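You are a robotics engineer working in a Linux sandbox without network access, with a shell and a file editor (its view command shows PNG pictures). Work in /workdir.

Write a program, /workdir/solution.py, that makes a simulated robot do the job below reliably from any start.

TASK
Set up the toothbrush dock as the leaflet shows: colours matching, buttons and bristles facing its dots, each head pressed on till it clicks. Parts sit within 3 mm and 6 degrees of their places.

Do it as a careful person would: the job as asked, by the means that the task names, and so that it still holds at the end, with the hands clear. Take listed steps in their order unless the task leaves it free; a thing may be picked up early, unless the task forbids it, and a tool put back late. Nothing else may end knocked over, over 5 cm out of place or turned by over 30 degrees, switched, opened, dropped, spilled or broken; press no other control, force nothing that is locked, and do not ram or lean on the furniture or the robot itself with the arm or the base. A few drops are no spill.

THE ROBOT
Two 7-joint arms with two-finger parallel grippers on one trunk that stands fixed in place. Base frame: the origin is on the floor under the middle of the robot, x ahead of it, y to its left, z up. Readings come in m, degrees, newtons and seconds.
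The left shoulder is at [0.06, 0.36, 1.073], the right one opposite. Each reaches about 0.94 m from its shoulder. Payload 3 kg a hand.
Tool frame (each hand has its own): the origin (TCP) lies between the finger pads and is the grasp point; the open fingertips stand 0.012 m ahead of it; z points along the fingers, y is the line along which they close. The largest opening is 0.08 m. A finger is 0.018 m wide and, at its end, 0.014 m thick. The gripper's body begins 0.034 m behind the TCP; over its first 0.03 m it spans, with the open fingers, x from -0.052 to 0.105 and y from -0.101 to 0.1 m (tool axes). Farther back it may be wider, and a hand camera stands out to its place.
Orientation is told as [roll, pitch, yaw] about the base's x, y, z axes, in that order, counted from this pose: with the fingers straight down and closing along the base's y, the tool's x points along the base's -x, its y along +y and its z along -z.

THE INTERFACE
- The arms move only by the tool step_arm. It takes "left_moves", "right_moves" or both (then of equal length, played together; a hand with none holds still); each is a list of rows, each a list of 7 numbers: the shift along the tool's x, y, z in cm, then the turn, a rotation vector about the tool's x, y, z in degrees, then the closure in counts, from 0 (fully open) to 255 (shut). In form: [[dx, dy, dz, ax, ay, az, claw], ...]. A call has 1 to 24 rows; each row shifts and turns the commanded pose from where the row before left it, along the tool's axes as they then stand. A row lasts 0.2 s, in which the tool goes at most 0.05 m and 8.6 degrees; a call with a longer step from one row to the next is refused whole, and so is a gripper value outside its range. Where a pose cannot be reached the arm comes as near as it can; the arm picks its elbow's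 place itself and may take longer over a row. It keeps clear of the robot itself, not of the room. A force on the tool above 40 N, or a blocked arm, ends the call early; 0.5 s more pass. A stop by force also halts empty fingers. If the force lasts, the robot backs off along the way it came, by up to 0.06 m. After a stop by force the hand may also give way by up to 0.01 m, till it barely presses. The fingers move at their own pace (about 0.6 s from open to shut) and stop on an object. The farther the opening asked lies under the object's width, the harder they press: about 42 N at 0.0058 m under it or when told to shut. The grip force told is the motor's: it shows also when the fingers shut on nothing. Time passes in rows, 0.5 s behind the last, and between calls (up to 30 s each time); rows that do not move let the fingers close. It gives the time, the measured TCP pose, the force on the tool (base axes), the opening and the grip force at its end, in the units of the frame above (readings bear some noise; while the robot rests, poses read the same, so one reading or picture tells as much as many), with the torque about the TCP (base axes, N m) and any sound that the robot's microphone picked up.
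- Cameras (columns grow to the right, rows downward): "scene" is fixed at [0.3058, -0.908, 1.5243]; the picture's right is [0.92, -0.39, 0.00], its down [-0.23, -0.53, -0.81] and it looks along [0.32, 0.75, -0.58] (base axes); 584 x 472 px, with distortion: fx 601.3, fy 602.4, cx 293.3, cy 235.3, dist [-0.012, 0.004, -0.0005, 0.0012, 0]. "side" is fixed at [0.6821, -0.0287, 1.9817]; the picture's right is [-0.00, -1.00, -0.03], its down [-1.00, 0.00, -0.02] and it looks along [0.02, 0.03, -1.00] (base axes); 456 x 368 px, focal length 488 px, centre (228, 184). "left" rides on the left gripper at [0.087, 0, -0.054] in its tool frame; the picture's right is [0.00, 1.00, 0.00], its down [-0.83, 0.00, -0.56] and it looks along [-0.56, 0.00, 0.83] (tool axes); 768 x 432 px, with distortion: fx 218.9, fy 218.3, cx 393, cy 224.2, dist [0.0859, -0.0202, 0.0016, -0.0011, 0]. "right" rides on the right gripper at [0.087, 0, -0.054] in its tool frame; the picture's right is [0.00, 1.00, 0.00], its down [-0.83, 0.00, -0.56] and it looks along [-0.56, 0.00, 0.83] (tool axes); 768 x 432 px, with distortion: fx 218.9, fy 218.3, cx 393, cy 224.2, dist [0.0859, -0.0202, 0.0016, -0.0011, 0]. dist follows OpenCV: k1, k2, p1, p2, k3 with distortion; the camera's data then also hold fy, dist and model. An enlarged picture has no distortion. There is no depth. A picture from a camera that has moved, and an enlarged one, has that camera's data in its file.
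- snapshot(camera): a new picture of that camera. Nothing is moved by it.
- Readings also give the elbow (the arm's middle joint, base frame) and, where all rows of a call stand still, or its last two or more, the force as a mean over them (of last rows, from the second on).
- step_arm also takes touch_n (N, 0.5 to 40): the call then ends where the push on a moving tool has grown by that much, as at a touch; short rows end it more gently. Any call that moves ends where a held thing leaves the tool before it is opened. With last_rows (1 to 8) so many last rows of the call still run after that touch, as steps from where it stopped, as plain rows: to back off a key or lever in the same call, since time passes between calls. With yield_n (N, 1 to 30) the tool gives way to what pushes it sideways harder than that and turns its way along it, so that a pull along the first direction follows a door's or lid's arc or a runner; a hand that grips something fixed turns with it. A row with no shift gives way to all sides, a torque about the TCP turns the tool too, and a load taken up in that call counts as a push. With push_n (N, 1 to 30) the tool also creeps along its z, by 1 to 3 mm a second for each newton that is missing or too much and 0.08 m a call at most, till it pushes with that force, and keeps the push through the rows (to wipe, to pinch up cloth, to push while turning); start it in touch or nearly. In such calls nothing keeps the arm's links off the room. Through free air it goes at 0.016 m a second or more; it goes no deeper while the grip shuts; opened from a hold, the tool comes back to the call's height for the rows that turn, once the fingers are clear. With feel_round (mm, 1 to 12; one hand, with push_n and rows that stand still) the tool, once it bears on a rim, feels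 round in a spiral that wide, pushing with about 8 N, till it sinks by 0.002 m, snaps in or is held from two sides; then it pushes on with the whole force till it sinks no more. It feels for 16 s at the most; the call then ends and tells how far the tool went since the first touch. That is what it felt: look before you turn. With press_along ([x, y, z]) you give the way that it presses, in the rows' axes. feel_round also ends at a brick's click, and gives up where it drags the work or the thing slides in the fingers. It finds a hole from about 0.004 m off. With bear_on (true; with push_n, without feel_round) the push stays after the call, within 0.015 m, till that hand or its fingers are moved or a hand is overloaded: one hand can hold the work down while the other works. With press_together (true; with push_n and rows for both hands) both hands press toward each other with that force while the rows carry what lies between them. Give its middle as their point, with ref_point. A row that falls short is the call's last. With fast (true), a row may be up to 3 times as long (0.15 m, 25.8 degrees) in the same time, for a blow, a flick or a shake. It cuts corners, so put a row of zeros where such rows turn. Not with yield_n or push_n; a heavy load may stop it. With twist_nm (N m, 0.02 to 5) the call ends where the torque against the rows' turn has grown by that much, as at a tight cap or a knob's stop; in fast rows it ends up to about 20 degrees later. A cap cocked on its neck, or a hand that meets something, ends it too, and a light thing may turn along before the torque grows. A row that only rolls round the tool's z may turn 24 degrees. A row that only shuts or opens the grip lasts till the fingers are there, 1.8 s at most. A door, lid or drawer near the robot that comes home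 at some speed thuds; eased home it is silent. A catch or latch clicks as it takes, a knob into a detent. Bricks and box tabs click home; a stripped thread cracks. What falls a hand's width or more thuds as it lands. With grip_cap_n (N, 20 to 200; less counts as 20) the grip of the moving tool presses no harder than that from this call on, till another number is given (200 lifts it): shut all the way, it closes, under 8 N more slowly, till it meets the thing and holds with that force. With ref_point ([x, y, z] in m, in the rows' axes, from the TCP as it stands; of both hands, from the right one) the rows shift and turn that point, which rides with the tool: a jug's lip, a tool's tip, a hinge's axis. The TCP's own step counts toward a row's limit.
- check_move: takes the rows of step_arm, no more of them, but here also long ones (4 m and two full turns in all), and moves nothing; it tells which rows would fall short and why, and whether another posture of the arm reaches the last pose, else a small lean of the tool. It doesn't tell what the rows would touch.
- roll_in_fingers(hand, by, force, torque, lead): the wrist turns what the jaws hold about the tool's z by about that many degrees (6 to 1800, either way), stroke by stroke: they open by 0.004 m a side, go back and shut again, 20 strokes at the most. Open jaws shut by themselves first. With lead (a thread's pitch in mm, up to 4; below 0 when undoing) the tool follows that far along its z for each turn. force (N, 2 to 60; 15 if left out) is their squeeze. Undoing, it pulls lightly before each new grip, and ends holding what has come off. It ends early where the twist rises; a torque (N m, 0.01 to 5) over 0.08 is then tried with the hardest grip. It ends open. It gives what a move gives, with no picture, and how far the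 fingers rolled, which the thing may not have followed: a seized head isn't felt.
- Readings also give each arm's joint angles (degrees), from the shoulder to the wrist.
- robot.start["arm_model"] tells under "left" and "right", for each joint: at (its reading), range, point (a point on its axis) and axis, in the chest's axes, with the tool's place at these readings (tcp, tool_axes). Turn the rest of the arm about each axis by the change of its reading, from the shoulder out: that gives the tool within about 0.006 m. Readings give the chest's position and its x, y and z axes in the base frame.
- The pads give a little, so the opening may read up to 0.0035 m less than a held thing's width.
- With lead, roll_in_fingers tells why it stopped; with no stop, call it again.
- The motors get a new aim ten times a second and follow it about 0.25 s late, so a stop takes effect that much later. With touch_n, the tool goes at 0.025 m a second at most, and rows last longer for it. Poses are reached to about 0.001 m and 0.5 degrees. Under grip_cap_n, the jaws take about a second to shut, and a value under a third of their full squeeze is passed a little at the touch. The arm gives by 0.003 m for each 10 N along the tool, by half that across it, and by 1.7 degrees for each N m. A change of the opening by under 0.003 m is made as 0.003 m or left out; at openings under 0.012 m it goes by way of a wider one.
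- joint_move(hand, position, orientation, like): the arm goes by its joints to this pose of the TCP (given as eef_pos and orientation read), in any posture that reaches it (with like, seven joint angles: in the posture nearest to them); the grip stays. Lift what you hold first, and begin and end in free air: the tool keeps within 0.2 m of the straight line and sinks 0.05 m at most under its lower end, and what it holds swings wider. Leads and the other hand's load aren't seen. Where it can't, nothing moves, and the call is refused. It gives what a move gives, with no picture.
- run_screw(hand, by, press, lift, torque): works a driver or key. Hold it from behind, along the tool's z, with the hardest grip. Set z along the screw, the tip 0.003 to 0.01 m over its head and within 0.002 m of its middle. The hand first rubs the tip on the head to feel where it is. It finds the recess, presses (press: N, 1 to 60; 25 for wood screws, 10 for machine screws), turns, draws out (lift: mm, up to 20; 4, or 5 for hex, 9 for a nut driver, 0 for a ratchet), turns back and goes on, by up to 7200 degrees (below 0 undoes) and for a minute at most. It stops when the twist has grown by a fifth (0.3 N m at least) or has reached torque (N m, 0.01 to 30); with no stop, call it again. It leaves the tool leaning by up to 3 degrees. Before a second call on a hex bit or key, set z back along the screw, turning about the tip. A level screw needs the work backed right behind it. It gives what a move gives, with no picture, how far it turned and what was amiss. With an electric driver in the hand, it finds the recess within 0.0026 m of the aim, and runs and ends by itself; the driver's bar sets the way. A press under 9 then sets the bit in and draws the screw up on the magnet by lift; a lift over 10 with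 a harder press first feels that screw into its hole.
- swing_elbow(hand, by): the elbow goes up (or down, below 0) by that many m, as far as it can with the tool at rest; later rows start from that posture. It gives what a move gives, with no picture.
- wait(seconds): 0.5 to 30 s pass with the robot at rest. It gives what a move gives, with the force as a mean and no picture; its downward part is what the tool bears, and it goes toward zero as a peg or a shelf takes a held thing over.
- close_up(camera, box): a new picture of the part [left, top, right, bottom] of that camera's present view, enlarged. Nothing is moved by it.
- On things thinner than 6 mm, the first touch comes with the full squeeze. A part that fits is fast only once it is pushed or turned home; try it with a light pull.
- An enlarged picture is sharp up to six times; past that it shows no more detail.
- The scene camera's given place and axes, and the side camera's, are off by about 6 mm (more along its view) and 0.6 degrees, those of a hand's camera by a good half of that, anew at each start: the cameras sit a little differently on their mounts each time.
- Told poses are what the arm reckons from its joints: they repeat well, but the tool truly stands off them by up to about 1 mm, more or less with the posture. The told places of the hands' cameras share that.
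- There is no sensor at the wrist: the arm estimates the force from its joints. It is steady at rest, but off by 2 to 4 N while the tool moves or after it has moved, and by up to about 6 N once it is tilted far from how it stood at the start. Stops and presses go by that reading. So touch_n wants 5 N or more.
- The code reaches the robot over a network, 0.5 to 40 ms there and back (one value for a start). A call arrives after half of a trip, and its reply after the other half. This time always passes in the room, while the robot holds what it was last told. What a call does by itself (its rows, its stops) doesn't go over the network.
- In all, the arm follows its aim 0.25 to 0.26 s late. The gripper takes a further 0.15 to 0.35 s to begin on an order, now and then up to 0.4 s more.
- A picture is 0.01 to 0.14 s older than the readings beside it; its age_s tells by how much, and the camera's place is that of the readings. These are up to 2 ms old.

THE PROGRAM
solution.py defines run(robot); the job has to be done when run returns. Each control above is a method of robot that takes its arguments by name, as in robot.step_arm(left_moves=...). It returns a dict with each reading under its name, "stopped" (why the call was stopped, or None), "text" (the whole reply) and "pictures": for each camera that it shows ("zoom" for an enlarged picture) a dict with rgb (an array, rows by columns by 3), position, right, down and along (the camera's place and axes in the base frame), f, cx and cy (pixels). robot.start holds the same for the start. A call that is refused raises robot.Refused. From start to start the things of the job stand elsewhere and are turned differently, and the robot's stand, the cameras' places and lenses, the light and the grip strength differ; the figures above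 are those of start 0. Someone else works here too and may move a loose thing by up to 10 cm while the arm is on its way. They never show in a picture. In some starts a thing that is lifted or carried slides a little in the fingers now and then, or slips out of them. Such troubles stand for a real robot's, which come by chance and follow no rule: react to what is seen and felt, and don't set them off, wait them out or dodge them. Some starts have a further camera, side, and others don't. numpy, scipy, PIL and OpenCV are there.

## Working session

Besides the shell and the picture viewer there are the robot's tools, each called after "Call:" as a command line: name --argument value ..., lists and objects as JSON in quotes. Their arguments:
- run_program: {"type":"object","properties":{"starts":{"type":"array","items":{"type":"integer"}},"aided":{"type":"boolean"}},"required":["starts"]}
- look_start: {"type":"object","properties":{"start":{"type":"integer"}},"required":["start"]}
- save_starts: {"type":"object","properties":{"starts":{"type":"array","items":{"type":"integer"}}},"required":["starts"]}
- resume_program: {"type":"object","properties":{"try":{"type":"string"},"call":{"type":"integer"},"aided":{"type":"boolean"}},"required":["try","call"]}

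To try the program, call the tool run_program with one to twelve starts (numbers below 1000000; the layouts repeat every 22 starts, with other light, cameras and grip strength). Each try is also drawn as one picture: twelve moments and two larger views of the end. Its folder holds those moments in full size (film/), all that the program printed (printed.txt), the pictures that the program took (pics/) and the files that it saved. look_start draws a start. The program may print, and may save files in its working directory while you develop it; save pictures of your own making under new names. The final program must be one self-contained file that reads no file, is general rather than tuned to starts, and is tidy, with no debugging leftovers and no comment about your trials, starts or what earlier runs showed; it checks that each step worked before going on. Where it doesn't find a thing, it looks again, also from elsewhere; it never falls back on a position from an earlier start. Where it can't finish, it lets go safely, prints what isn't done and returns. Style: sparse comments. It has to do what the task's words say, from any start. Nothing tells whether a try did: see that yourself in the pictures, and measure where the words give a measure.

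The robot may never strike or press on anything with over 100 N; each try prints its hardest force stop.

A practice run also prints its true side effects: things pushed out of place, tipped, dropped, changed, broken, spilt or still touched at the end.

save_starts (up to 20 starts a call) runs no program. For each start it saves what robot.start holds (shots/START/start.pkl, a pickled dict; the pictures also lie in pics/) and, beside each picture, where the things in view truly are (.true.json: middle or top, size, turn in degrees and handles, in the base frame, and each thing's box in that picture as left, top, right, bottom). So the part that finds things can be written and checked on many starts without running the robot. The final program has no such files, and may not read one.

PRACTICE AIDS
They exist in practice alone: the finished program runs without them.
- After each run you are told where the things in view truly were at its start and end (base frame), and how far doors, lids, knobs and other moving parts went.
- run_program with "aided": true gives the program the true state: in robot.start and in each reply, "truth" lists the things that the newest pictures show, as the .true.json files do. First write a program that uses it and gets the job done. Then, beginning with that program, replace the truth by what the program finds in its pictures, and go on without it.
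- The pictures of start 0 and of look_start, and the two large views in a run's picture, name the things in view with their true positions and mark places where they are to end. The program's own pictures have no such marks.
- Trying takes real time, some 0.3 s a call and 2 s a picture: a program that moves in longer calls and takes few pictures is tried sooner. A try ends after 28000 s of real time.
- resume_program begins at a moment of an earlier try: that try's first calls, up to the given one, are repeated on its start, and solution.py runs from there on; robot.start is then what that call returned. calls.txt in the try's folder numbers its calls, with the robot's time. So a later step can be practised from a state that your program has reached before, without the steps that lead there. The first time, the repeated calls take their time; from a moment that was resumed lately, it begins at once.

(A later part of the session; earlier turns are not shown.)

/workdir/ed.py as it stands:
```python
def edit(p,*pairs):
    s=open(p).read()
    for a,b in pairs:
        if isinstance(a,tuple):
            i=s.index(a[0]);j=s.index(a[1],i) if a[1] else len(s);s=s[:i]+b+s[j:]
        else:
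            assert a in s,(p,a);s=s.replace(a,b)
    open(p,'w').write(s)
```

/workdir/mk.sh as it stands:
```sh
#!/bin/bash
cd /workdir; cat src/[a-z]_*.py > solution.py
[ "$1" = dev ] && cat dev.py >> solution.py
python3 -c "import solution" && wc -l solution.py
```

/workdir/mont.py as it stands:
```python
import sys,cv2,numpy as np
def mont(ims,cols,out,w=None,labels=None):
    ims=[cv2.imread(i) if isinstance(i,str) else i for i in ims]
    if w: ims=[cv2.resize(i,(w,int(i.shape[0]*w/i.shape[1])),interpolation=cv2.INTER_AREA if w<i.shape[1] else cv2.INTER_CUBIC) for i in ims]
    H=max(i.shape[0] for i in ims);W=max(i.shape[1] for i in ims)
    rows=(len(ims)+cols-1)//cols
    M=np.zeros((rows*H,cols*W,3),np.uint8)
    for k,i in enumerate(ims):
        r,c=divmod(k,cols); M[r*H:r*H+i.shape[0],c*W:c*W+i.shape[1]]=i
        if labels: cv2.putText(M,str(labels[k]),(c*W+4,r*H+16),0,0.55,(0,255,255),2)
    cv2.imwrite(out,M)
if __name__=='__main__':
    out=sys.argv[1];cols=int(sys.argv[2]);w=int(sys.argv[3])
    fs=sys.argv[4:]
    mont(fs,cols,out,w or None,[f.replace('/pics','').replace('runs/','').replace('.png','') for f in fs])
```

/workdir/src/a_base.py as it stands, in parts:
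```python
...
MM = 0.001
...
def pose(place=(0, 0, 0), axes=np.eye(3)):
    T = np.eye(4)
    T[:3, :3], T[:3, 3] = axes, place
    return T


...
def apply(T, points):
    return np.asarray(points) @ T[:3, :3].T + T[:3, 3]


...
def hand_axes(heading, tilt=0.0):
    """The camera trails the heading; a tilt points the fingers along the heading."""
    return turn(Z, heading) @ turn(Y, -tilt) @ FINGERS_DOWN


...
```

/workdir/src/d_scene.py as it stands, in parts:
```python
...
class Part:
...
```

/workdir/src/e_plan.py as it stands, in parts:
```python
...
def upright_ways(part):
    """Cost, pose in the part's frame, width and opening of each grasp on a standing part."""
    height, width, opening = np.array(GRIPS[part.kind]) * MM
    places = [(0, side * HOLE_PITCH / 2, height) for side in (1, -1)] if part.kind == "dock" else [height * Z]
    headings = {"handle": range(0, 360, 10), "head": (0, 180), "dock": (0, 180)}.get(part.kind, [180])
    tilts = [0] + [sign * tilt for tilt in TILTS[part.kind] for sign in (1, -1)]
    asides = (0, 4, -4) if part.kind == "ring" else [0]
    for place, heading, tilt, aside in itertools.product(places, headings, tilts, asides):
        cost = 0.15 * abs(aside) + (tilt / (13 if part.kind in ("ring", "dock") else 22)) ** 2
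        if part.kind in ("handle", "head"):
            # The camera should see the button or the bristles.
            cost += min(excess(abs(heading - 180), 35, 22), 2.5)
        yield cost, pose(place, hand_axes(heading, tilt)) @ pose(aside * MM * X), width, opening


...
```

```bash
cd /workdir && python3 mont.py /tmp/m.png 3 600 runs/046_start506/v0046_locate.jpg runs/046_start506/v0072_locate.jpg runs/046_start506/v0095_locate.jpg; ls runs/046_start506/film; cat dev.py | head -120; head -30 runs/046_start506/printed.txt
```

```text
00_0s.png
01_44s.png
02_77s.png
03_98s.png
04_161s.png
05_221s.png
06_299s.png
07_375s.png
08_470s.png
09_552s.png
10_681s.png
11_836s.png


# ---- dev harness
import time, pickle, traceback, json
LOG = open("log.txt", "w", buffering=1)
STATE = dict(n=0, job=None, truth={}, calls=0, pics=0, views=[])
def log(*a): print(f"[{STATE['calls']}]", *a, file=LOG)
def fm(T): return f"{np.round(T[:3,3]*1000,1).tolist()} h{bearing(T[:3,0]):.1f} t{angle(T[:3,2],Z):.1f}"
class Spy:
    def __init__(s, r): s.r = r; s.start = r.start; s.Refused = r.Refused
    def __getattr__(s, k):
        def f(**kw):
            rep = getattr(s.r, k)(**kw); STATE['calls'] += 1
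            if k in ('close_up', 'snapshot'): STATE['pics'] += 1
            if rep.get('stopped') or 'heard' in rep['text'] or 'short' in rep['text']:
                log('   REPLY', k, {a: b for a, b in kw.items() if 'moves' not in a}, (rep.get('stopped') or '').replace('the force on the tool changed by as much as was asked', 'TOUCH').split('; the commanded')[0], '|', ' '.join(l for l in rep['text'].splitlines() if 'heard' in l or 'short' in l)[:200])
            STATE['last'] = rep
            for l in rep['text'].splitlines():
                if 'leant' in l or 'thud' in l: log('   NOTE', l); print('NOTE', STATE['calls'], l)
            if 'left_elbow' in rep and rep['left_elbow'][0] > 0.12:
                STATE['el'] = max(STATE.get('el', (0,)), (round(rep['left_elbow'][1], 3), STATE['calls'])); STATE['er'] = min(STATE.get('er', (0,)), (round(rep['right_elbow'][1], 3), STATE['calls']))
            if k == 'close_up':
                for t in [t for t in rep.get('truth') or [] if 'yaw' in t]:
                    key = (t['name'], *t['centre'], t['yaw'], t['tilt'])
                    if key not in STATE['truth']:
                        STATE['truth'][key] = 1
                        if STATE['pics'] > 16: log('      truth', t['name'], t['centre'], 'h', wrap(t['yaw'] - 90), 'tilt', t['tilt'], 'foot', t['foot_top_z'][0])
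            return rep
        return f
def wrapm(cls, name, before=None, after=None):
    o = getattr(cls, name)
    def f(self, *a, **k):
        if before: before(self, *a, **k)
        r = o(self, *a, **k)
        if after: after(self, r, *a, **k)
        return r
    setattr(cls, name, f)
FITS = []
def _fit(self, r, *a, **k): FITS.append(self)
wrapm(Fit, '__init__', after=_fit)
def _look(self, v, *a, **k):
    v.n = STATE['calls']; STATE['view'] = v; FITS.clear()
    STATE['views'].append(dict(n=v.n, arm=self.name, png=cv2.imencode('.jpg', np.uint8(v.rgb)[:, :, ::-1], [1, 96])[1], f=v.focal, c=v.centre, told=v.told, hand=v.hand, opening=v.opening, mount=self.mount.copy(), gains=self.gains.copy(), truth=STATE['last'].get('truth'),
        held=None if self.load is None else (str(self.load), self.held.copy()), things=[(str(p), p.pose.copy(), p.hole) for p in [STATE['job'].scene.dock, *STATE['job'].scene.parts] if p.pose is not None]))
wrapm(Arm, 'look', after=_look)
def snap(tag, items):
    v = STATE['view']; im = np.uint8(v.rgb[:, :, ::-1]).copy()
    for sh, T in items:
        s = Sighting(v, sh, T, T, ())
        for p in s.pixels[:s.count:2]: cv2.circle(im, (int(p[0] * 16), int(p[1] * 16)), 14, (0, 0, 255), -1, cv2.LINE_AA, 4)
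    cv2.imwrite(f"v{v.n:04d}_{tag}.jpg", im)
def qs(n=99): return ' '.join(f"{f.support:.2f}/{f.colour:.2f}" for f in (FITS if len(FITS) <= n else [FITS[0], max(FITS, key=lambda f: f.quality)]))
def _survey(self, r):
    sc = self.scene; log('SURVEY table', round(sc.table, 4), 'front', round(sc.front, 3), 'dock', fm(sc.dock.pose), 'fixtures', len(sc.fixtures), [np.round(a.mount * [1e3, 1e3, 1e3, 1, 1, 1], 2).tolist() for a in self.arms])
    for p in sc.parts: log('   ', p, p.hole, None if p.pose is None else fm(p.pose), p.front_known)
wrapm(Job, 'survey', after=_survey)
wrapm(Job, 'calibrate', after=lambda s, r, a: log('calib', a.name, round(a.table, 4), qs()))
_ch = choose
def choose(scene, arms, part, goals, without=()):
    t = time.time(); c = _ch(scene, arms, part, goals, without)
    log('  choose', part, None if c is None else f"{c.arm.name} cost {c.cost:.1f} open {c.grasp.opening*1000:.0f} tilt {angle(c.grasp.hand[:3,2],-Z):.0f} in-part {bearing(-c.grasp.hand[:3,0]):.0f} take h{bearing(-(c.start@c.grasp.hand)[:3,0]):.0f} put h{bearing(-(c.goal@c.grasp.hand)[:3,0]):.0f}", [str(w) for w in without] or '', f"{time.time()-t:.1f}s")
    return c
def _wrap_try(cls, name, fin):
    o = getattr(cls, name)
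    def f(self, *a, **k):
        try: return o(self, *a, **k)
        finally: fin(self, *a, **k)
    setattr(cls, name, f)
def _b(self, arm, part): STATE['was'] = part.pose.copy()
wrapm(Job, 'locate', before=_b)
def _loc(self, arm, part):
    log('  locate', part, qs(), fm(part.pose), 'moved', np.round((part.pose - STATE['was'])[:3, 3] * 1000, 1), round(gap(part.pose, STATE['was'])[1], 1), part.front_known); snap('locate', [(part.shape, part.pose)])
_wrap_try(Job, 'locate', _loc)
def _b2(self, arm, view): STATE['held'] = arm.held.copy()
wrapm(Job, 'fit_load', before=_b2)
def _fl(self, arm, view):
    D = arm.held @ inverse(STATE['held'])
    log('  in hand', arm.load, qs(2), 'w', round(arm.width * 1000, 1), 'change', np.round(D[:3, 3] * 1000, 1), np.round(Rotation.from_matrix(D[:3, :3]).as_rotvec(degrees=True), 1)); FITS.clear(); snap('held', [(arm.load.shape, arm.load.pose)])
_wrap_try(Job, 'fit_load', _fl)
def _b3(self, kind, hole, views): STATE['seat'] = self.scene.seat(kind, hole)
wrapm(Job, 'fit_seat', before=_b3)
def _fs(self, kind, hole, views):
    S = self.scene.seat(kind, hole); a = self.holder
    log('  seat', qs(), 'moved', np.round((S - STATE['seat'])[:3, 3] * 1000, 1), 'foot off', np.round((a.load.pose - S)[:3, 3] * 1000, 1) if a else '', f"{angle(a.load.pose[:3,2],Z):.1f}" if a else ''); FITS.clear()
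    h = self.scene.occupant('handle', hole)
    if a: snap('held', [(a.load.shape, a.load.pose), (h.shape, h.pose) if kind in SEAT_HEIGHTS else (DOCK_FACE, self.scene.dock.pose)])
_wrap_try(Job, 'fit_seat', _fs)
def _b4(self, arm, part, hole): STATE['hole'] = hole
wrapm(Job, 'verify', before=_b4)
def _v(self, arm, part, hole):
    S = self.scene.seat(part.kind, STATE['hole']); log('  VERIFY', part, qs(), np.round((part.pose - S)[:3, 3] * 1000, 1), f"yaw {wrap(bearing(part.pose[:3,0]) - bearing(S[:3,0])):.1f} tilt {angle(part.pose[:3,2],Z):.1f}", part.hole); snap('verify', [(part.shape, part.pose)])
_wrap_try(Job, 'verify', _v)
wrapm(Arm, 'lower', after=lambda s, r, T, touch=7: log('  lower', np.round((s.pose - T)[:3, 3] * 1000, 1), f"{gap(s.pose,T)[1]:.1f}", 'F', s.force))
wrapm(Arm, 'grip', after=lambda s, r, o: log('  grip', round(o * 1000), '->', round(s.width * 1000, 1)))
wrapm(Job, 'install', before=lambda s, k, h: log('INSTALL', k, h, 'clock', STATE['last'].get('time') or STATE['last'].get('clock')))
wrapm(Job, 'follow', after=lambda s, r, a, g: (gap(a.pose, g)[0] > .002 or gap(a.pose, g)[1] > .8) and log('  follow off', a.name, np.round((a.pose - g)[:3, 3] * 1000, 1), round(gap(a.pose, g)[1], 1)))
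_re = Arm.raise_elbow
def raise_elbow(self):
    j, T = list(self.joints), self.pose; _re(self)
    if j != list(self.joints): log('  elbow', self.name, j[:3], '->', self.joints[:3], STATE['last'][self.name + '_elbow'], np.round((self.pose - T)[:3, 3] * 1000, 1), round(gap(self.pose, T)[1], 1))
Arm.raise_elbow = raise_elbow
def _p(self, r, arm): log('  press', r, 'F', arm.force, 'foot', np.round((arm.load.pose - STATE['seat'])[:3, 3] * 1000, 1), 'w', round(arm.width * 1000, 1))
wrapm(Job, 'press', after=_p)
wrapm(Job, '__init__', after=lambda s, r, robot: STATE.update(job=s))
_ti = Trouble.__init__
def _tr(self, *a): _ti(self, *a); log('TROUBLE', *a)
Trouble.__init__ = _tr
_work = Job.work
def work(self):
    try: _work(self)
    except Trouble: raise
    except Exception: log(traceback.format_exc()); raise
Job.work = work
_run = run
def run(robot):
    t = time.time()
    try: _run(Spy(robot))
    except Exception:
        log(traceback.format_exc()); print(traceback.format_exc()[-300:])
    pickle.dump(STATE['views'], open('views.pkl', 'wb'))
Trouble: the dock was not gripped.
Trouble: the dock was not gripped.
The dock is set up.
calls 431 pics 88 real 1366 cpu 129 elbows (0.404, 5) (-0.412, 33)
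```

View /tmp/m.png

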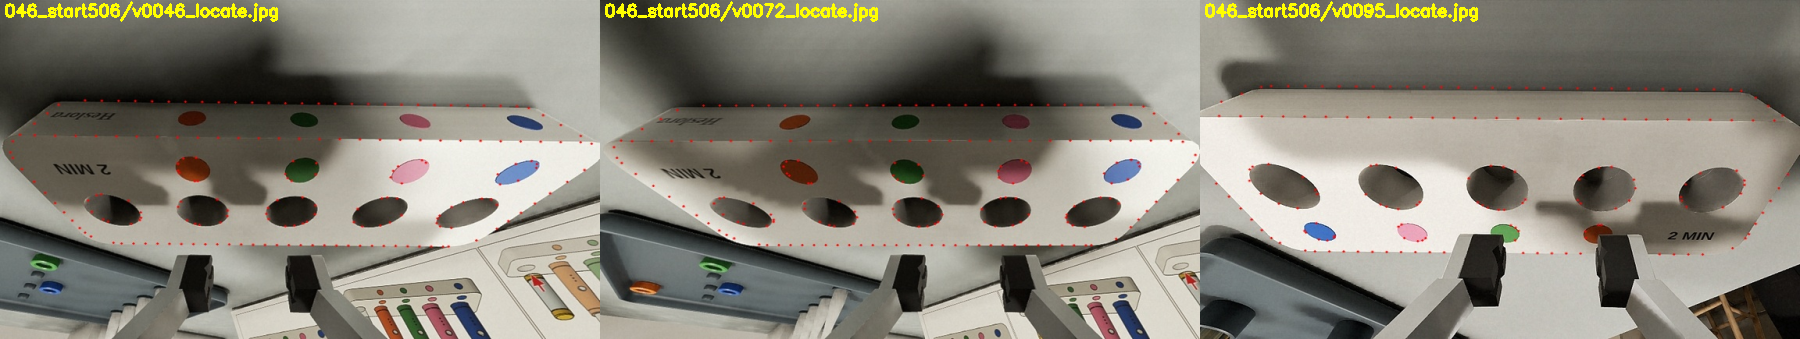

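```bash
cd /workdir && cp -r src src_v6 && python3 - <<'E'
from ed import edit
edit('src/e_plan.py',
('''    asides = (0, 4, -4) if part.kind == "ring" else [0]
''','''    asides = (0, 4, -4) if part.kind == "ring" else [0]
    # Fingers that reach into the dock's holes tilt about the middle of their sunk length.
    sunk = 6 * MM * Z * (part.kind == "dock")
'''),
('''pose(place, hand_axes(heading, tilt)) @ pose(aside * MM * X), width''','''pose(place - sunk, hand_axes(heading, tilt)) @ pose(aside * MM * X - sunk), width'''))
E
awk 'length>120' src/*.py; ./mk.sh; python3 - <<'E'
import numpy as np, solution as s
p=s.Part('dock',None); p.pose=np.eye(4)
for c,h,w,o in s.upright_ways(p):
    pts=[]
    for x in (-9,9):
        for z in np.linspace(-3,12,31):
            q=s.apply(h,np.array([x,0,z])*1e-3)
            if q[2]<0: pts.append(q[0]*1000)
    print(round(c,2),np.round(h[:3,3]*1000,1),round(min(pts),1),round(max(pts),1))
E
grep -l "choose dock.*tilt 12" runs/04[56]*/log.txt
```

```text
1619 solution.py
0.0 [ 0. 24. -1.] -9.0 9.0
0.85 [-1.2 24.  -1.1] -10.7 10.1
0.85 [ 1.2 24.  -1.1] -10.1 10.7
0.0 [ 0. 24. -1.] -9.0 9.0
0.85 [ 1.2 24.  -1.1] -10.1 10.7
0.85 [-1.2 24.  -1.1] -10.7 10.1
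0.0 [  0. -24.  -1.] -9.0 9.0
0.85 [ -1.2 -24.   -1.1] -10.7 10.1
0.85 [  1.2 -24.   -1.1] -10.1 10.7
0.0 [  0. -24.  -1.] -9.0 9.0
0.85 [  1.2 -24.   -1.1] -10.1 10.7
0.85 [ -1.2 -24.   -1.1] -10.7 10.1
runs/045_start418/log.txt
runs/045_start442/log.txt
runs/046_start500/log.txt
runs/046_start506/log.txt
runs/046_start508/log.txt
```

```bash
cd /workdir && cat src/c_vision.py
```

```text
class View:
    """An enlarged picture of a hand's camera, with the hand as it then stood."""

    def __init__(self, arm, picture):
        self.arm, self.opening = arm, arm.width
        self.rgb = picture["rgb"].astype(np.float32)
        self.focal, self.centre = picture["f"], np.array([picture["cx"], picture["cy"]])
        self.limit = np.array(self.rgb.shape[1::-1]) - 1
        self.told = told_camera(picture)
        self.hand = self.told @ inverse(arm.camera)
        self.maps = {}

    @property
    def camera(self):
        return self.told @ pose(self.arm.mount[:3], turn(self.arm.mount[3:], 1))

    def project(self, points):
        local = apply(inverse(self.camera), points)
        return local[..., :2] / np.maximum(local[..., 2:], 1e-3) * self.focal + self.centre

    def at_height(self, pixel, z):
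        camera = self.camera
        ray = camera[:3, :3] @ np.r_[(pixel - self.centre) / self.focal, 1]
        return camera[:3, 3] + ray * (z - camera[2, 3]) / min(ray[2], -1e-3)

    def shows(self, points):
        """Which points lie in the picture and not behind a finger."""
        pixels = self.project(points)
        if "free" not in self.maps:
            free = np.ones(self.rgb.shape[:2], np.uint8)
            for sides in hand_boxes(self.opening)[:6]:
                corners = self.project(apply(self.hand, box(*(sides + [-MM, MM]))))
                cv2.fillConvexPoly(free, cv2.convexHull(corners.astype(np.int32)), 0)
            self.maps["free"] = free
        return (pixels > 4).all(-1) & (pixels < self.limit - 4).all(-1) & (self.pick(self.maps["free"], pixels) > 0)

    def pick(self, image, pixels):
        cell = np.clip(pixels + 0.5, 0, self.limit).astype(int)
        return image[cell[..., 1], cell[..., 0]]

    def sample(self, pixels):
        return cv2.remap(self.rgb, pixels.astype(np.float32), None, cv2.INTER_LINEAR, borderMode=cv2.BORDER_REPLICATE)

    def edges(self, blur):
        if ("edges", blur) not in self.maps:
            if "edges" not in self.maps:
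                self.maps["edges"] = edge_map(self.rgb)
            self.maps["edges", blur] = cv2.GaussianBlur(self.maps["edges"], None, blur) * (1 + blur / 3)
        return self.maps["edges", blur]

    def tint(self, hue, blur=0):
        """How surely each pixel has the hue."""
        if ("tint", hue, blur) not in self.maps:
            if blur:
                found = cv2.GaussianBlur(self.tint(hue), None, blur)
            else:
                balanced = cv2.GaussianBlur(self.rgb, None, 0.7) * self.arm.gains
                h, s, v = cv2.split(cv2.cvtColor(balanced, cv2.COLOR_RGB2HSV))
                found = (np.clip((hue.width - np.abs(wrap(h - hue.middle))) / 6, 0, 1)
                         * np.clip(2.5 * s / hue.saturation - 2, 0, 1) * np.clip((s * v - 4) / 6, 0, 1))
            self.maps["tint", hue, blur] = found
        return self.maps["tint", hue, blur]


def best_views(views, place):
    showing = [view for view in views if view.shows(place[None])[0]]
    return sorted(showing, key=lambda view: np.linalg.norm(view.camera[:3, 3] - place) / view.focal)[:3]


def edge_map(rgb):
    """Edges as vectors at twice their normal's angle, of a length that levels off at 1."""
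    level = np.log(cv2.GaussianBlur(rgb, None, 0.9) + 25)
    gx, gy = (cv2.Sobel(level, -1, dx, 1 - dx, scale=1 / 8) for dx in (1, 0))
    xx, yy, xy = (gx * gx).sum(2), (gy * gy).sum(2), (gx * gy).sum(2)
    return np.dstack([xx - yy, 2 * xy]) / (xx + yy + 0.002)[..., None]


def doubled(normals):
    return np.c_[normals[:, 0] ** 2 - normals[:, 1] ** 2, 2 * normals[:, 0] * normals[:, 1]]


class Sighting:
    """What a view should show of a shape, and how that moves when the frame moves."""

    def __init__(self, view, shape, T, frame, screens):
        self.view, eye = view, view.camera[:3, 3]
        lines, patches = (f(apply(inverse(T), eye)) for f in (shape.outline, shape.patches))
        points = apply(T, np.vstack([lines[:, :3], patches]))
        seen = view.shows(points)
        framed = seen.sum()
        for screen, S in screens:
            seen[seen] = ~screen.hides(apply(inverse(S), points[seen]), apply(inverse(S), eye))
        lines, points, self.exposed = lines[seen[:len(lines)]], points[seen], seen.sum() / max(framed, 1)
        self.count, self.local, self.pixels = len(lines), lines[:, :3], view.project(points)
        along = unit(view.project(points[:self.count] + 1e-4 * lines[:, 3:] @ T[:3, :3].T) - self.pixels[:self.count])
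        self.normals = along[:, ::-1] * [-1, 1]
        moves = [*frame[:3, :3].T, *(np.radians(np.cross(axis, points - frame[:3, 3])) for axis in frame[:3, :3].T)]
        self.motion = np.stack([view.project(points + 1e-5 * m) - self.pixels for m in moves], -1) / 1e-5
        self.across = np.einsum("ni,nij->nj", self.normals, self.motion[:self.count])
        self.scale = view.focal * MM / np.linalg.norm(apply(T, shape.middle) - eye)

    def scores(self, steps, hue, blur):
        pixels = self.pixels + np.einsum("nij,sj->sni", self.motion, steps, optimize=True)
        score = (self.view.pick(self.view.edges(blur), pixels[:, :self.count]) * doubled(self.normals)).sum(2).mean(1)
        if hue is not None and len(self.pixels) > self.count:
            score += self.view.pick(self.view.tint(hue, blur), pixels[:, self.count:]).mean(1)
        return score

    def offsets(self, reach):
        """Pixels from each contour point to the best edge across it, and whether there is one."""
        s = np.arange(-np.ceil(reach) - 2, np.ceil(reach) + 2.1, 0.5)
        level = self.view.sample(self.pixels[:self.count, None] + s[:, None] * self.normals[:, None]) + 25
        level /= level.mean(1, keepdims=True)
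        slope = np.linalg.norm(gaussian_filter1d(level, 1.6, axis=1, order=1), axis=2) * 2
        a, b, c = slope[:, :-2], slope[:, 1:-1], slope[:, 2:]
        worth = np.where((b > a) & (b >= c) & (b > 0.02), np.sqrt(b), 0) * np.exp(-(s[1:-1] / reach) ** 2)
        best = np.arange(self.count), worth.argmax(1)
        fraction = (a - c)[best] / np.minimum((a - 2 * b + c)[best], -1e-9) / 4
        return s[1:-1][best[1]] + fraction, worth[best] > 0


def nudge(frame, step):
    return frame @ pose(step[:3], turn(step[3:], 1)) @ inverse(frame)


class Fit:
    """Lays a shape onto views. The spread (mm, degrees) is about the frame's axes."""

    def __init__(self, shape, T, views, spread, hue=None, frame=None, screens=()):
        self.shape, self.views, self.hue, self.screens = shape, views, hue, screens
        self.start, self.frame = T, T if frame is None else frame
        self.spread = np.array(spread, float) * [MM, MM, MM, 1, 1, 1]
        self.step = np.zeros(6)
        self.support = self.colour = self.exposed = 0.0
        self.front_known = True
        self.matches = []
        if self.search():
            self.refine()

    @property
    def pose(self):
        return nudge(self.frame, self.step) @ self.start

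    @property
    def middle(self):
        return apply(self.pose, self.shape.middle)

    @property
    def quality(self):
        return self.support * (1 if self.hue is None else min(1.0, 0.25 + self.colour / self.shape.share))

    def sightings(self):
        frame = nudge(self.frame, self.step) @ self.frame
        found = [Sighting(view, self.shape, self.pose, frame, self.screens) for view in self.views]
        return [s for s in found if s.count >= 12]

    def search(self):
        chance = np.random.default_rng(0)
        scatter = np.diag(self.spread)
        for _ in range(3):
            sightings = self.sightings()
            if not sightings:
                return False
            shift = np.zeros(6)
            for _ in range(2):
                steps = shift + np.vstack([np.zeros(6), chance.normal(size=(300, 6))]) @ scatter.T
                score = -0.01 * (((self.step + steps) / self.spread) ** 2).sum(1)
                for s in sightings:
                    blur = np.sqrt(((s.across @ scatter) ** 2).sum(1).mean()) / 4
                    score += s.scores(steps, self.hue, 2 ** int(np.clip(np.log2(blur + 1), 0, 4))) / len(sightings)
                best = steps[np.argsort(-score)[:20]]
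                shift = best[:5].mean(0)
                scatter = np.linalg.cholesky((best - shift).T @ (best - shift) / 20 + 0.15 * scatter @ scatter.T)
            self.step += shift
        return True

    def refine(self):
        for width in (0.8, 0.5, 0.3, 0.3):
            sightings = self.sightings()
            if not sightings:
                return
            reach = [max(width * s.scale, 4 * width) for s in sightings]
            found = [s.offsets(r) for s, r in zip(sightings, reach)]
            J = np.vstack([s.across / r for s, r in zip(sightings, reach)])
            wanted = np.concatenate([f[0] / r for f, r in zip(found, reach)])
            valid = np.concatenate([f[1] for f in found])
            shift, prior = np.zeros(6), np.diag(self.spread ** -2)
            for _ in range(4):
                weight = 0.5 * valid / (1 + (2 * (wanted - J @ shift)) ** 2) ** 2
                shift = np.linalg.solve((J.T * weight) @ J + prior, (J.T * weight) @ wanted - prior @ self.step)
            self.step += shift
        good = [ok & (np.abs(offset - s.across @ shift) < r) for s, r, (offset, ok) in zip(sightings, reach, found)]
        self.matches = [(s.view, s.local[g], (s.pixels[:s.count] + offset[:, None] * s.normals)[g], s.normals[g])
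                        for s, g, (offset, _) in zip(sightings, good, found)]
        aligned = [(s.view.pick(s.view.edges(1), s.pixels[:s.count]) * doubled(s.normals)).sum(1) > 0.1
                   for s in sightings]
        self.support = float((np.concatenate(good) & np.concatenate(aligned)).mean())
        self.exposed = max(s.exposed for s in sightings)
        if self.hue is not None:
            tint = np.concatenate([s.view.pick(s.view.tint(self.hue), s.pixels[s.count:]) for s in sightings])
            self.colour = float(tint.mean()) if len(tint) else self.shape.share


class Plan:
    """The edges of several views, laid out on a level plane over the work area."""
    CELL, CORNER, SIZE = 2 * MM, np.array([0.4, -0.85]), (750, 350)

    def __init__(self, views, z):
        self.z = z
        cells = np.stack(np.meshgrid(np.arange(self.SIZE[0]), np.arange(self.SIZE[1]))[::-1], -1)
        points = np.dstack([self.CORNER + self.CELL * cells, np.full(cells.shape[:2], z)])
        total, count = 0, 0
        for view in views:
            seen = cv2.erode(view.shows(points).astype(np.float32), np.ones((5, 5)))[..., None]
            total, count = total + seen * edge_map(view.sample(view.project(points))), count + seen
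        self.edges = np.float32(total / np.maximum(count, 1))

    def search(self, shape, height, headings):
        """Scores and poses of the places where the shape's edges at that height fit, best first."""
        lines = shape.outline(100 * Z)
        lines = lines[np.abs(lines[:, 2] - height) < MM]
        half = int(np.abs(np.hypot(lines[:, 0], lines[:, 1])).max() / self.CELL) + 2
        padded = cv2.copyMakeBorder(self.edges, half, half, half, half, cv2.BORDER_CONSTANT)
        best, facing = np.full(self.edges.shape[:2], -1.0), np.zeros(self.edges.shape[:2])
        for heading in headings:
            R = turn(Z, heading)
            cells = np.round(lines[:, :3] @ R.T / self.CELL).astype(int) + half
            template = np.zeros((2 * half + 1, 2 * half + 1, 2), np.float32)
            np.add.at(template, (cells[:, 0], cells[:, 1]), doubled((lines[:, 3:] @ R.T)[:, :2] * [-1, 1]) / len(lines))
            score = cv2.matchTemplate(padded, template, cv2.TM_CCORR)
            facing[score > best] = heading
            best = np.maximum(best, score)
        while True:
            cell = np.unravel_index(best.argmax(), best.shape)
            place = [*(self.CORNER + self.CELL * np.array(cell)), self.z - height]
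            yield best[cell], pose(place, turn(Z, facing[cell]))
            cv2.circle(best, (int(cell[1]), int(cell[0])), 10, -1.0, -1)


def calibrate(arm, fits, dock):
    """Finds how the camera sits on the hand from views of the dock. Gives the dock's pose and the misfit in pixels."""
    matches = [match for fit in fits for match in fit.matches]
    spread = np.array([4 * MM] * 3 + [0.35] * 3)

    def placed(x):
        return dock @ pose(x[6:9] * MM, turn(Z, x[9]))

    def misses(x):
        arm.mount = x[:6] * spread
        return np.concatenate([x[:6]] + [((view.project(apply(placed(x), local)) - pixels) * normals).sum(1)
                                         for view, local, pixels, normals in matches])

    best = least_squares(misses, np.zeros(10), loss="soft_l1").x
    return placed(best), float(np.abs(misses(best)).mean())
```

```bash
cd /workdir && cat src/d_scene.py
```

```text
Hue = collections.namedtuple("Hue", "middle width saturation")
HUES = {"blue": Hue(223, 19, 0.33), "pink": Hue(344, 19, 0.13),
        "green": Hue(108, 38, 0.18), "orange": Hue(20, 19, 0.36)}
OWN_HUES = {"head": Hue(198, 19, 0.35), "timer": Hue(45, 19, 0.25)}
BLOB_AREAS = {"handle": (500, 5000), "ring": (70, 700), "head": (15, 250), "timer": (250, 1200)}
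STANDING = {"handle": (0.2, 0.01), "ring": (0.3, 0.01), "head": (0.6, 12), "timer": (0.2, 0.01)}
SEAT_HEIGHTS = {"ring": 118 * MM, "head": 126 * MM}
PERCHES = {"ring": (0, 8 * MM), "head": (0, 15 * MM)}
# Leans in degrees and heights over the floor in which a part may rest.
UPRIGHT, LYING, PROPPED = [(0, 0)], [(90, 0)], [(90, 0.02), (90, 0.01), (102, 0), (78, 0), (62, 0), (42, 0)]


class Part:
    def __init__(self, kind, colour=None):
        self.kind, self.colour, self.shape = kind, colour, SHAPES[kind]
        self.hue = OWN_HUES.get(kind) or HUES.get(colour)
        self.pose = self.hole = None
        self.front_known = kind != "handle"
        self.not_at, self.failed_grasps = [], []

    def __str__(self):
        return f"{self.colour} {self.kind}" if self.colour else self.kind

    @property
    def points(self):
        return apply(self.pose, self.shape.cloud)

    @property
    def middle(self):
        return apply(self.pose, self.shape.middle)

    @property
    def upright(self):
        return self.pose[2, 2] > 0.9

    def adopt(self, fit):
        stayed = self.pose is not None and near(self.pose, fit.pose, 0.005, 10)
        self.pose, self.front_known = fit.pose, fit.front_known or (stayed and self.front_known)


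def face_button(part, T, views):
    """The pose spun so that x points at the button, or None if no view shows it."""
    spins = np.radians(np.arange(0, 360, 2))
    spots = np.array([(0, 0), (3, 0), (-3, 0), (0, 3), (0, -3), (0, 9), (0, -9), (8.5, 3), (-8.5, 3)])
    around = spins[:, None] + spots[:, 0] / 13
    points = apply(T, np.dstack([13 * np.cos(around), 13 * np.sin(around), 79.6 + spots[:, 1] + 0 * around]) * MM)
    outward = unit(points[:, 0] - apply(T, 79.6 * MM * Z))
    total, count = np.zeros(len(spins)), np.full(len(spins), 0.05)
    for view in views:
        eye = view.camera[:3, 3]
        toward = unit(eye - points[:, 0] - np.outer((eye - points[:, 0]) @ T[:3, 2], T[:3, 2]))
        weight = np.clip((toward * outward).sum(1) - 0.3, 0, 1) * view.shows(points[:, 0])
        tint = view.pick(view.tint(part.hue), view.project(points))
        total += weight * (np.sort(tint[:, 5:])[:, 1:].mean(1) - tint[:, :5].mean(1))
        count += weight
    contrast = gaussian_filter1d(total / count, 3, mode="wrap")
    peaks = np.flatnonzero((contrast > 0.3) & (contrast == maximum_filter1d(contrast, 15, mode="wrap")))
    guesses = [T @ pose(axes=turn(Z, 2 * peak)) for peak in peaks]
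    fits = [Fit(BUTTON, S, views, (0.01, 0.01, 1, 0.01, 0.01, 6), screens=[(BODY, S)]) for S in guesses]
    best = max(fits, key=lambda fit: fit.support, default=None)
    return best.start @ pose(axes=turn(Z, best.step[5])) if best and best.support > 0.62 else None


def face_bristles(part, T, views):
    """The pose spun to fit the ends of the tufts, or None if no view shows them."""
    fit = Fit(TUFTS, T, views, (0.01, 0.01, 0.5, 0.01, 0.01, 6), part.hue, screens=[(part.shape, T)])
    return T @ pose(axes=turn(Z, fit.step[5])) if fit.quality > 0.8 else None


def sand_on_top(T, views):
    bulbs = apply(T, np.array([box([0], [0], range(z - 4, z + 5, 2)) for z in (26, 64)]) * MM)
    across = [view for view in views if abs(unit(view.camera[:3, 3] - bulbs.mean((0, 1))) @ T[:3, 2]) < 0.6]
    rgb = np.ones((2, 3)) + sum(view.pick(view.rgb, view.project(bulbs)).mean(1) for view in across)
    lower, upper = rgb[:, 0] / rgb[:, 2]
    return upper > 1.05 * lower


def with_front(part, fit):
    """Settles what the outline leaves open: a handle's or a head's front, and a lying timer's foot."""
    T, settled = fit.pose, None
    if fit.quality > 0.3 and part.kind == "handle":
        settled = face_button(part, T, fit.views)
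    elif fit.quality > 0.3 and part.kind == "head":
        settled = face_bristles(part, T, fit.views)
    elif part.kind == "timer" and T[2, 2] < 0.3 and sand_on_top(T, fit.views):
        settled = T @ pose(90 * MM * Z, turn(X, 180))
    if settled is not None:
        fit.start = fit.start @ inverse(T) @ settled
    fit.front_known = part.kind != "handle" or settled is not None
    return fit


class Scene:
    """What is known of the table and of the things on it."""

    def __init__(self):
        self.table, self.front = 0.74, 0.0
        self.dock, self.colours = Part("dock"), []
        self.trays, self.fittings, self.fixtures = [], [], []
        self.parts = [Part(kind, colour) for kind in ("handle", "ring") for colour in HUES]
        self.parts += [Part("head") for _ in HUES] + [Part("timer")]

    def tray_at(self, place):
        within = [(np.abs(apply(inverse(T), place)[:2]) < TRAY_HALF).all() for T in self.trays]
        return within.index(True) if any(within) else None

    def floor(self, place):
        return self.table + TRAY_FLOOR * (self.tray_at(place) is not None)

    def rest_height(self, place):
        on_dock = (np.abs(apply(inverse(self.dock.pose), place) - DOCK.middle) < DOCK.high - DOCK.middle)[:2].all()
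        return self.dock.pose[2, 3] if on_dock else self.floor(place)

    def things(self, without=()):
        """Shapes and poses of all that may be in the way."""
        found = [(TRAY_WALLS, T) for T in self.trays] + self.fixtures
        found += [(shape, self.trays[i] @ local) for shape, i, local in self.fittings]
        return found + [(p.shape, p.pose) for p in [self.dock, *self.parts] if p.pose is not None and p not in without]

    def screens(self, part, T):
        return [(shape, S) for shape, S in self.things([part])
                if shape not in (TRAY_WALLS, STAND, PEG, LEAFLET) and gap(S, T)[0] < 0.3]

    def occupant(self, kind, hole):
        return next((p for p in self.parts if p.kind == kind and p.hole == hole), None)

    def hosts(self, T):
        """The handle, if any, on which a part with this pose sits."""
        return [p for p in self.parts if p.kind == "handle" and p.hole is not None
                and np.linalg.norm(p.pose[:2, 3] - T[:2, 3]) < 0.012]

    def seat(self, kind, hole):
        T = self.dock.pose @ pose((0, (hole - 2) * HOLE_PITCH, -HOLE_DEPTH))
        if kind in SEAT_HEIGHTS:
            T[:3, 3] = apply(self.occupant("handle", hole).pose, SEAT_HEIGHTS[kind] * Z)
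        return T

    def move_dock(self, T):
        for part in self.parts:
            if part.hole is not None:
                part.pose = T @ inverse(self.dock.pose) @ part.pose
        self.dock.pose = T

    def fit_dock(self, T, views, shift):
        screens = self.screens(self.dock, T) if self.dock.pose is not None and near(T, self.dock.pose, 0.01, 10) else ()
        return Fit(DOCK_FACE, T, views, (shift, shift, 0.01, 0.01, 0.01, shift / 2), screens=screens)

    def fit(self, part, T, views, shift=3.0, rise=1.0, lean=0.0):
        """Fits a part that rests about there."""
        if T[2, 2] > 0.9:
            above = T[2, 3] - self.rest_height(T[:3, 3])
            if not lean and -4 * MM < above < (1 if part.kind == "head" else 3) * MM:
                T, rise = raised(T, -above), rise if part.kind == "head" else 0.25
            tilt, spin = STANDING[part.kind]
            frame, spread = T, (shift, shift, rise, max(tilt, lean), max(tilt, lean), spin)
        else:
            level = unit(np.cross(Z, T[:3, 2]))
            frame = pose(apply(T, part.shape.middle), np.c_[level, np.cross(T[:3, 2], level), T[:3, 2]])
            spread = (shift, max(rise, 2), 1.5 * shift, max(lean, 3), 1.5 * shift, 15 if part.kind == "head" else 0.01)
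        return with_front(part, Fit(part.shape, T, views, spread, part.hue, frame, self.screens(part, T)))

    def guesses(self, part, view, posture):
        """Resting poses that would put the part's colour where the view has a blob of it."""
        shape, eye = part.shape, view.camera[:3, 3]
        mask = cv2.morphologyEx(np.uint8(view.tint(part.hue) > 0.5), cv2.MORPH_CLOSE, np.ones((3, 3)))
        _, _, stats, centres = cv2.connectedComponentsWithStats(mask)
        ways, spins = ([0], range(0, 360, 30)) if posture is UPRIGHT else (range(0, 360, 15), (90, 180, 270))
        rests = [(turn(Z, way) @ turn(Y, lean) @ turn(Z, spin), height) for lean, height in posture for way in ways
                 for spin in (spins if part.kind == "head" else [180])]
        coloured = shape.tint[shape.tint[:, 2] > 0.07, :3] if part.kind == "timer" else shape.tint[:, :3]
        centre, (least, most) = coloured.mean(0), BLOB_AREAS[part.kind]
        for area, pixel in zip(stats[1:, 4], centres[1:]):
            group = []
            for R, height in rests if area > 8 else ():
                above = height + R[2] @ centre - (shape.cloud @ R[2]).min()
                place = view.at_height(pixel, self.table + above)
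                place = view.at_height(pixel, self.rest_height(place) + above)
                size = area * ((place - eye) @ view.camera[:3, 2] / view.focal / MM) ** 2
                if not (least < size < most and self.front < place[0] < 0.95 and abs(place[1]) < 0.75):
                    break
                group.append(pose(place - R @ centre, R))
            if group:
                yield group

    def promise(self, part, T, views):
        sightings = [Sighting(view, part.shape, T, T, ()) for view in views]
        return sum(s.scores(np.zeros((1, 6)), part.hue, 4 if s.scale > 2 else 2)[0] for s in sightings if s.count >= 12)

    def spot(self, part, views, posture):
        """Fits of the things like the part that the views show."""
        fits = []
        for view in views:
            for group in self.guesses(part, view, posture):
                middle = apply(np.mean(group, 0), part.shape.middle)
                if any(f.quality > 0.62 and np.linalg.norm(f.middle - middle) < 0.02 for f in fits):
                    continue
                showing = best_views(views, middle) or [view]
                if len(group) > 1:
                    group.sort(key=lambda T: -self.promise(part, T, showing))
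                    group = group[:3] + [T for T in group[3:] if T[:3, 2] @ group[0][:3, 2] < 0][:1]
                fits += [self.fit(part, T, showing, 2 + 40 * part.shape.size, 1.5) for T in group]
        return fits

    def find(self, wanted, views, least):
        """Gives each of these like parts its own place, or none."""
        part, others = wanted[0], [p for p in self.parts if p.kind == wanted[0].kind and p not in wanted]
        earlier, doubts = [p.pose for p in wanted], [place for p in wanted for place in p.not_at]
        expected = [(T, 0.03) for T in earlier if T is not None]
        expected += [(raised(self.seat(part.kind, hole), up), -0.15)
                     for hole, up in itertools.product(range(4), PERCHES.get(part.kind, ()))
                     if self.occupant("handle", hole) and not self.occupant(part.kind, hole)]
        for p in wanted:
            p.pose = None

        def worth(fit, bonus):
            misses = sum(np.linalg.norm(fit.middle - place) < 0.01 for place in doubts)
            hidden = max(0.65 - fit.exposed, 0)
            return fit.quality + bonus + 0.04 * fit.front_known - 0.18 * min(misses, 2) - hidden

        fits = [(self.fit(part, T, best_views(views, apply(T, part.shape.middle)), 2), bonus) for T, bonus in expected]
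        for posture in (UPRIGHT, LYING) if part.kind == "ring" else (UPRIGHT, LYING, PROPPED):
            fits += [(fit, -0.03 * (posture is PROPPED)) for fit in self.spot(part, views, posture)]
            taken, chosen = [p.middle for p in others if p.pose is not None], []
            for fit, bonus in sorted(fits, key=lambda entry: -worth(*entry)):
                if len(chosen) < len(wanted) and worth(fit, bonus) > least and all(
                        np.linalg.norm(fit.middle - place) > 0.016 for place in taken):
                    taken.append(fit.middle)
                    chosen.append((fit, worth(fit, bonus)))
            if len(chosen) == len(wanted) and chosen[-1][1] > 0.65:
                break
        for p, T, (fit, _) in zip(wanted, earlier, chosen):
            p.pose = T
            p.adopt(fit)

    def read_parts(self, views, least, skip=()):
        loose = [p for p in self.parts if p.hole is None and p not in skip]
        for _, group in itertools.groupby(loose, str):
            self.find(list(group), views, least)
        if not self.fittings:
            self.note_fittings()

    def note_fittings(self):
        """The trays have a cup or a stand under each upright part, and pegs in front of the heads."""
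        standing = [(p, self.tray_at(p.middle)) for p in self.parts
                    if p.pose is not None and p.kind != "ring" and p.upright]
        standing = [(p, i) for p, i in standing if i is not None]
        for p, i in standing:
            foot = pose([*p.pose[:2, 3], self.table + TRAY_FLOOR])
            self.fittings.append((STAND if p.kind == "head" else CUP, i, inverse(self.trays[i]) @ foot))
        for i in {i for p, i in standing if p.kind == "head"}:
            self.fittings += [(PEG, i, pose((-0.06, y, TRAY_FLOOR))) for y in (-0.072, -0.024, 0.024, 0.072)]

    def read_dock(self, views):
        places = Plan(views, self.table + DOCK_HEIGHT).search(DOCK, 0, range(0, 360, 3))
        guesses = [T for _, T in itertools.islice(places, 4)] + ([] if self.dock.pose is None else [self.dock.pose])
        fits = [self.fit_dock(T, best_views(views, T[:3, 3]), 3) for T in guesses]
        dots = [self.read_dots(fit.pose, views) for fit in fits]
        best = int(np.argmax([fit.support + sureness for fit, (sureness, _) in zip(fits, dots)]))
        if dots[best][0] < 0.4:
            raise Trouble("the dock is not in sight")
        self.move_dock(fits[best].pose)
        self.colours = self.colours or dots[best][1]

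    def read_dots(self, T, views):
        """How clearly the four dots show on a dock with this pose, and their colours."""
        seen = np.zeros((4, len(HUES)))
        for hole, view in itertools.product(range(4), views):
            points = apply(T, np.array(turned((0, 2.5), sides=8)) * MM + (DOT_AHEAD, (hole - 2) * HOLE_PITCH, 0))
            if view.shows(points).all():
                tints = [view.pick(view.tint(hue), view.project(points)).mean() for hue in HUES.values()]
                seen[hole] = np.maximum(seen[hole], tints)
        order = max(itertools.permutations(range(4)), key=lambda order: seen[range(4), order].sum())
        return seen[range(4), order].mean(), [list(HUES)[i] for i in order]

    def read_table(self, views):
        trays, rims = [], Plan(views, self.table + 0.016).search(TRAY_RIM, 0.016, np.arange(-45, 45, 1.5))
        for score, T in itertools.islice(rims, 60):
            if len(trays) < 2 and score > 0.45 and all(gap(T, other)[0] > 0.2 for other in trays):
                trays.append(Fit(TRAY_RIM, T, views, (2, 2, 0.1, 0.01, 0.01, 1)).pose)
        if len(trays) < 2:
            raise Trouble("the trays are not in sight")
        self.trays = sorted(trays, key=lambda T: T[1, 3])
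        if self.fixtures:
            return
        depths = np.concatenate([apply(T, TRAY_RIM.cloud)[:, 0] for T in trays] + [self.dock.points[:, 0]])
        self.fixtures = [(LEAFLET, pose((depths.max() + 0.005, np.mean([T[1, 3] for T in trays]), self.table)))]
        self.read_tub(views)
        top = Plan(views, self.table)
        across = np.percentile(cv2.dilate(-top.edges[:, 200:650, 0], np.ones((5, 1))), 35, axis=1)
        xs = top.CORNER[0] + top.CELL * np.arange(len(across))
        edge = xs[(across > 0.4) & (xs < depths.min() + 0.01)]
        self.front = edge.max() - 2 * top.CELL if len(edge) else depths.min()

    def read_tub(self, views):
        """Looks for the washing tub beyond the right tray, by its rim and its foot."""
        rims = Plan(views, self.table + 0.09).search(TUB, 0.09, range(-20, 20, 2))
        fits = [(Fit(TUB, T, best_views(views, apply(T, (-0.15, 0, 0.02)))[:2], (2, 3, 0.1, 0.01, 0.01, 1.5)), score)
                for score, T in itertools.islice(rims, 200) if T[0, 3] > 0.8 and T[1, 3] < self.trays[0][1, 3] - 0.19]
        fits.sort(key=lambda entry: -2 * entry[0].support - entry[1])
        self.fixtures += [(TUB, fit.pose) for fit, _ in fits[:1] if fit.support > 0.45]

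    def balance(self, arm, views):
        """Sets the camera's colour gains so that the table looks grey."""
        grid = np.array(box(np.arange(0.62, 0.85, 0.01), np.arange(-0.5, 0.5, 0.01), [self.table]))
        pixels = np.vstack([v.pick(v.rgb, v.project(grid[v.shows(grid)])) for v in views if v.arm is arm])
        low, high = np.percentile(pixels.sum(1), [50, 80])
        grey = pixels[(pixels.sum(1) >= low) & (pixels.sum(1) <= high)].mean(0)
        arm.gains = np.float32(grey.mean() / grey)
```

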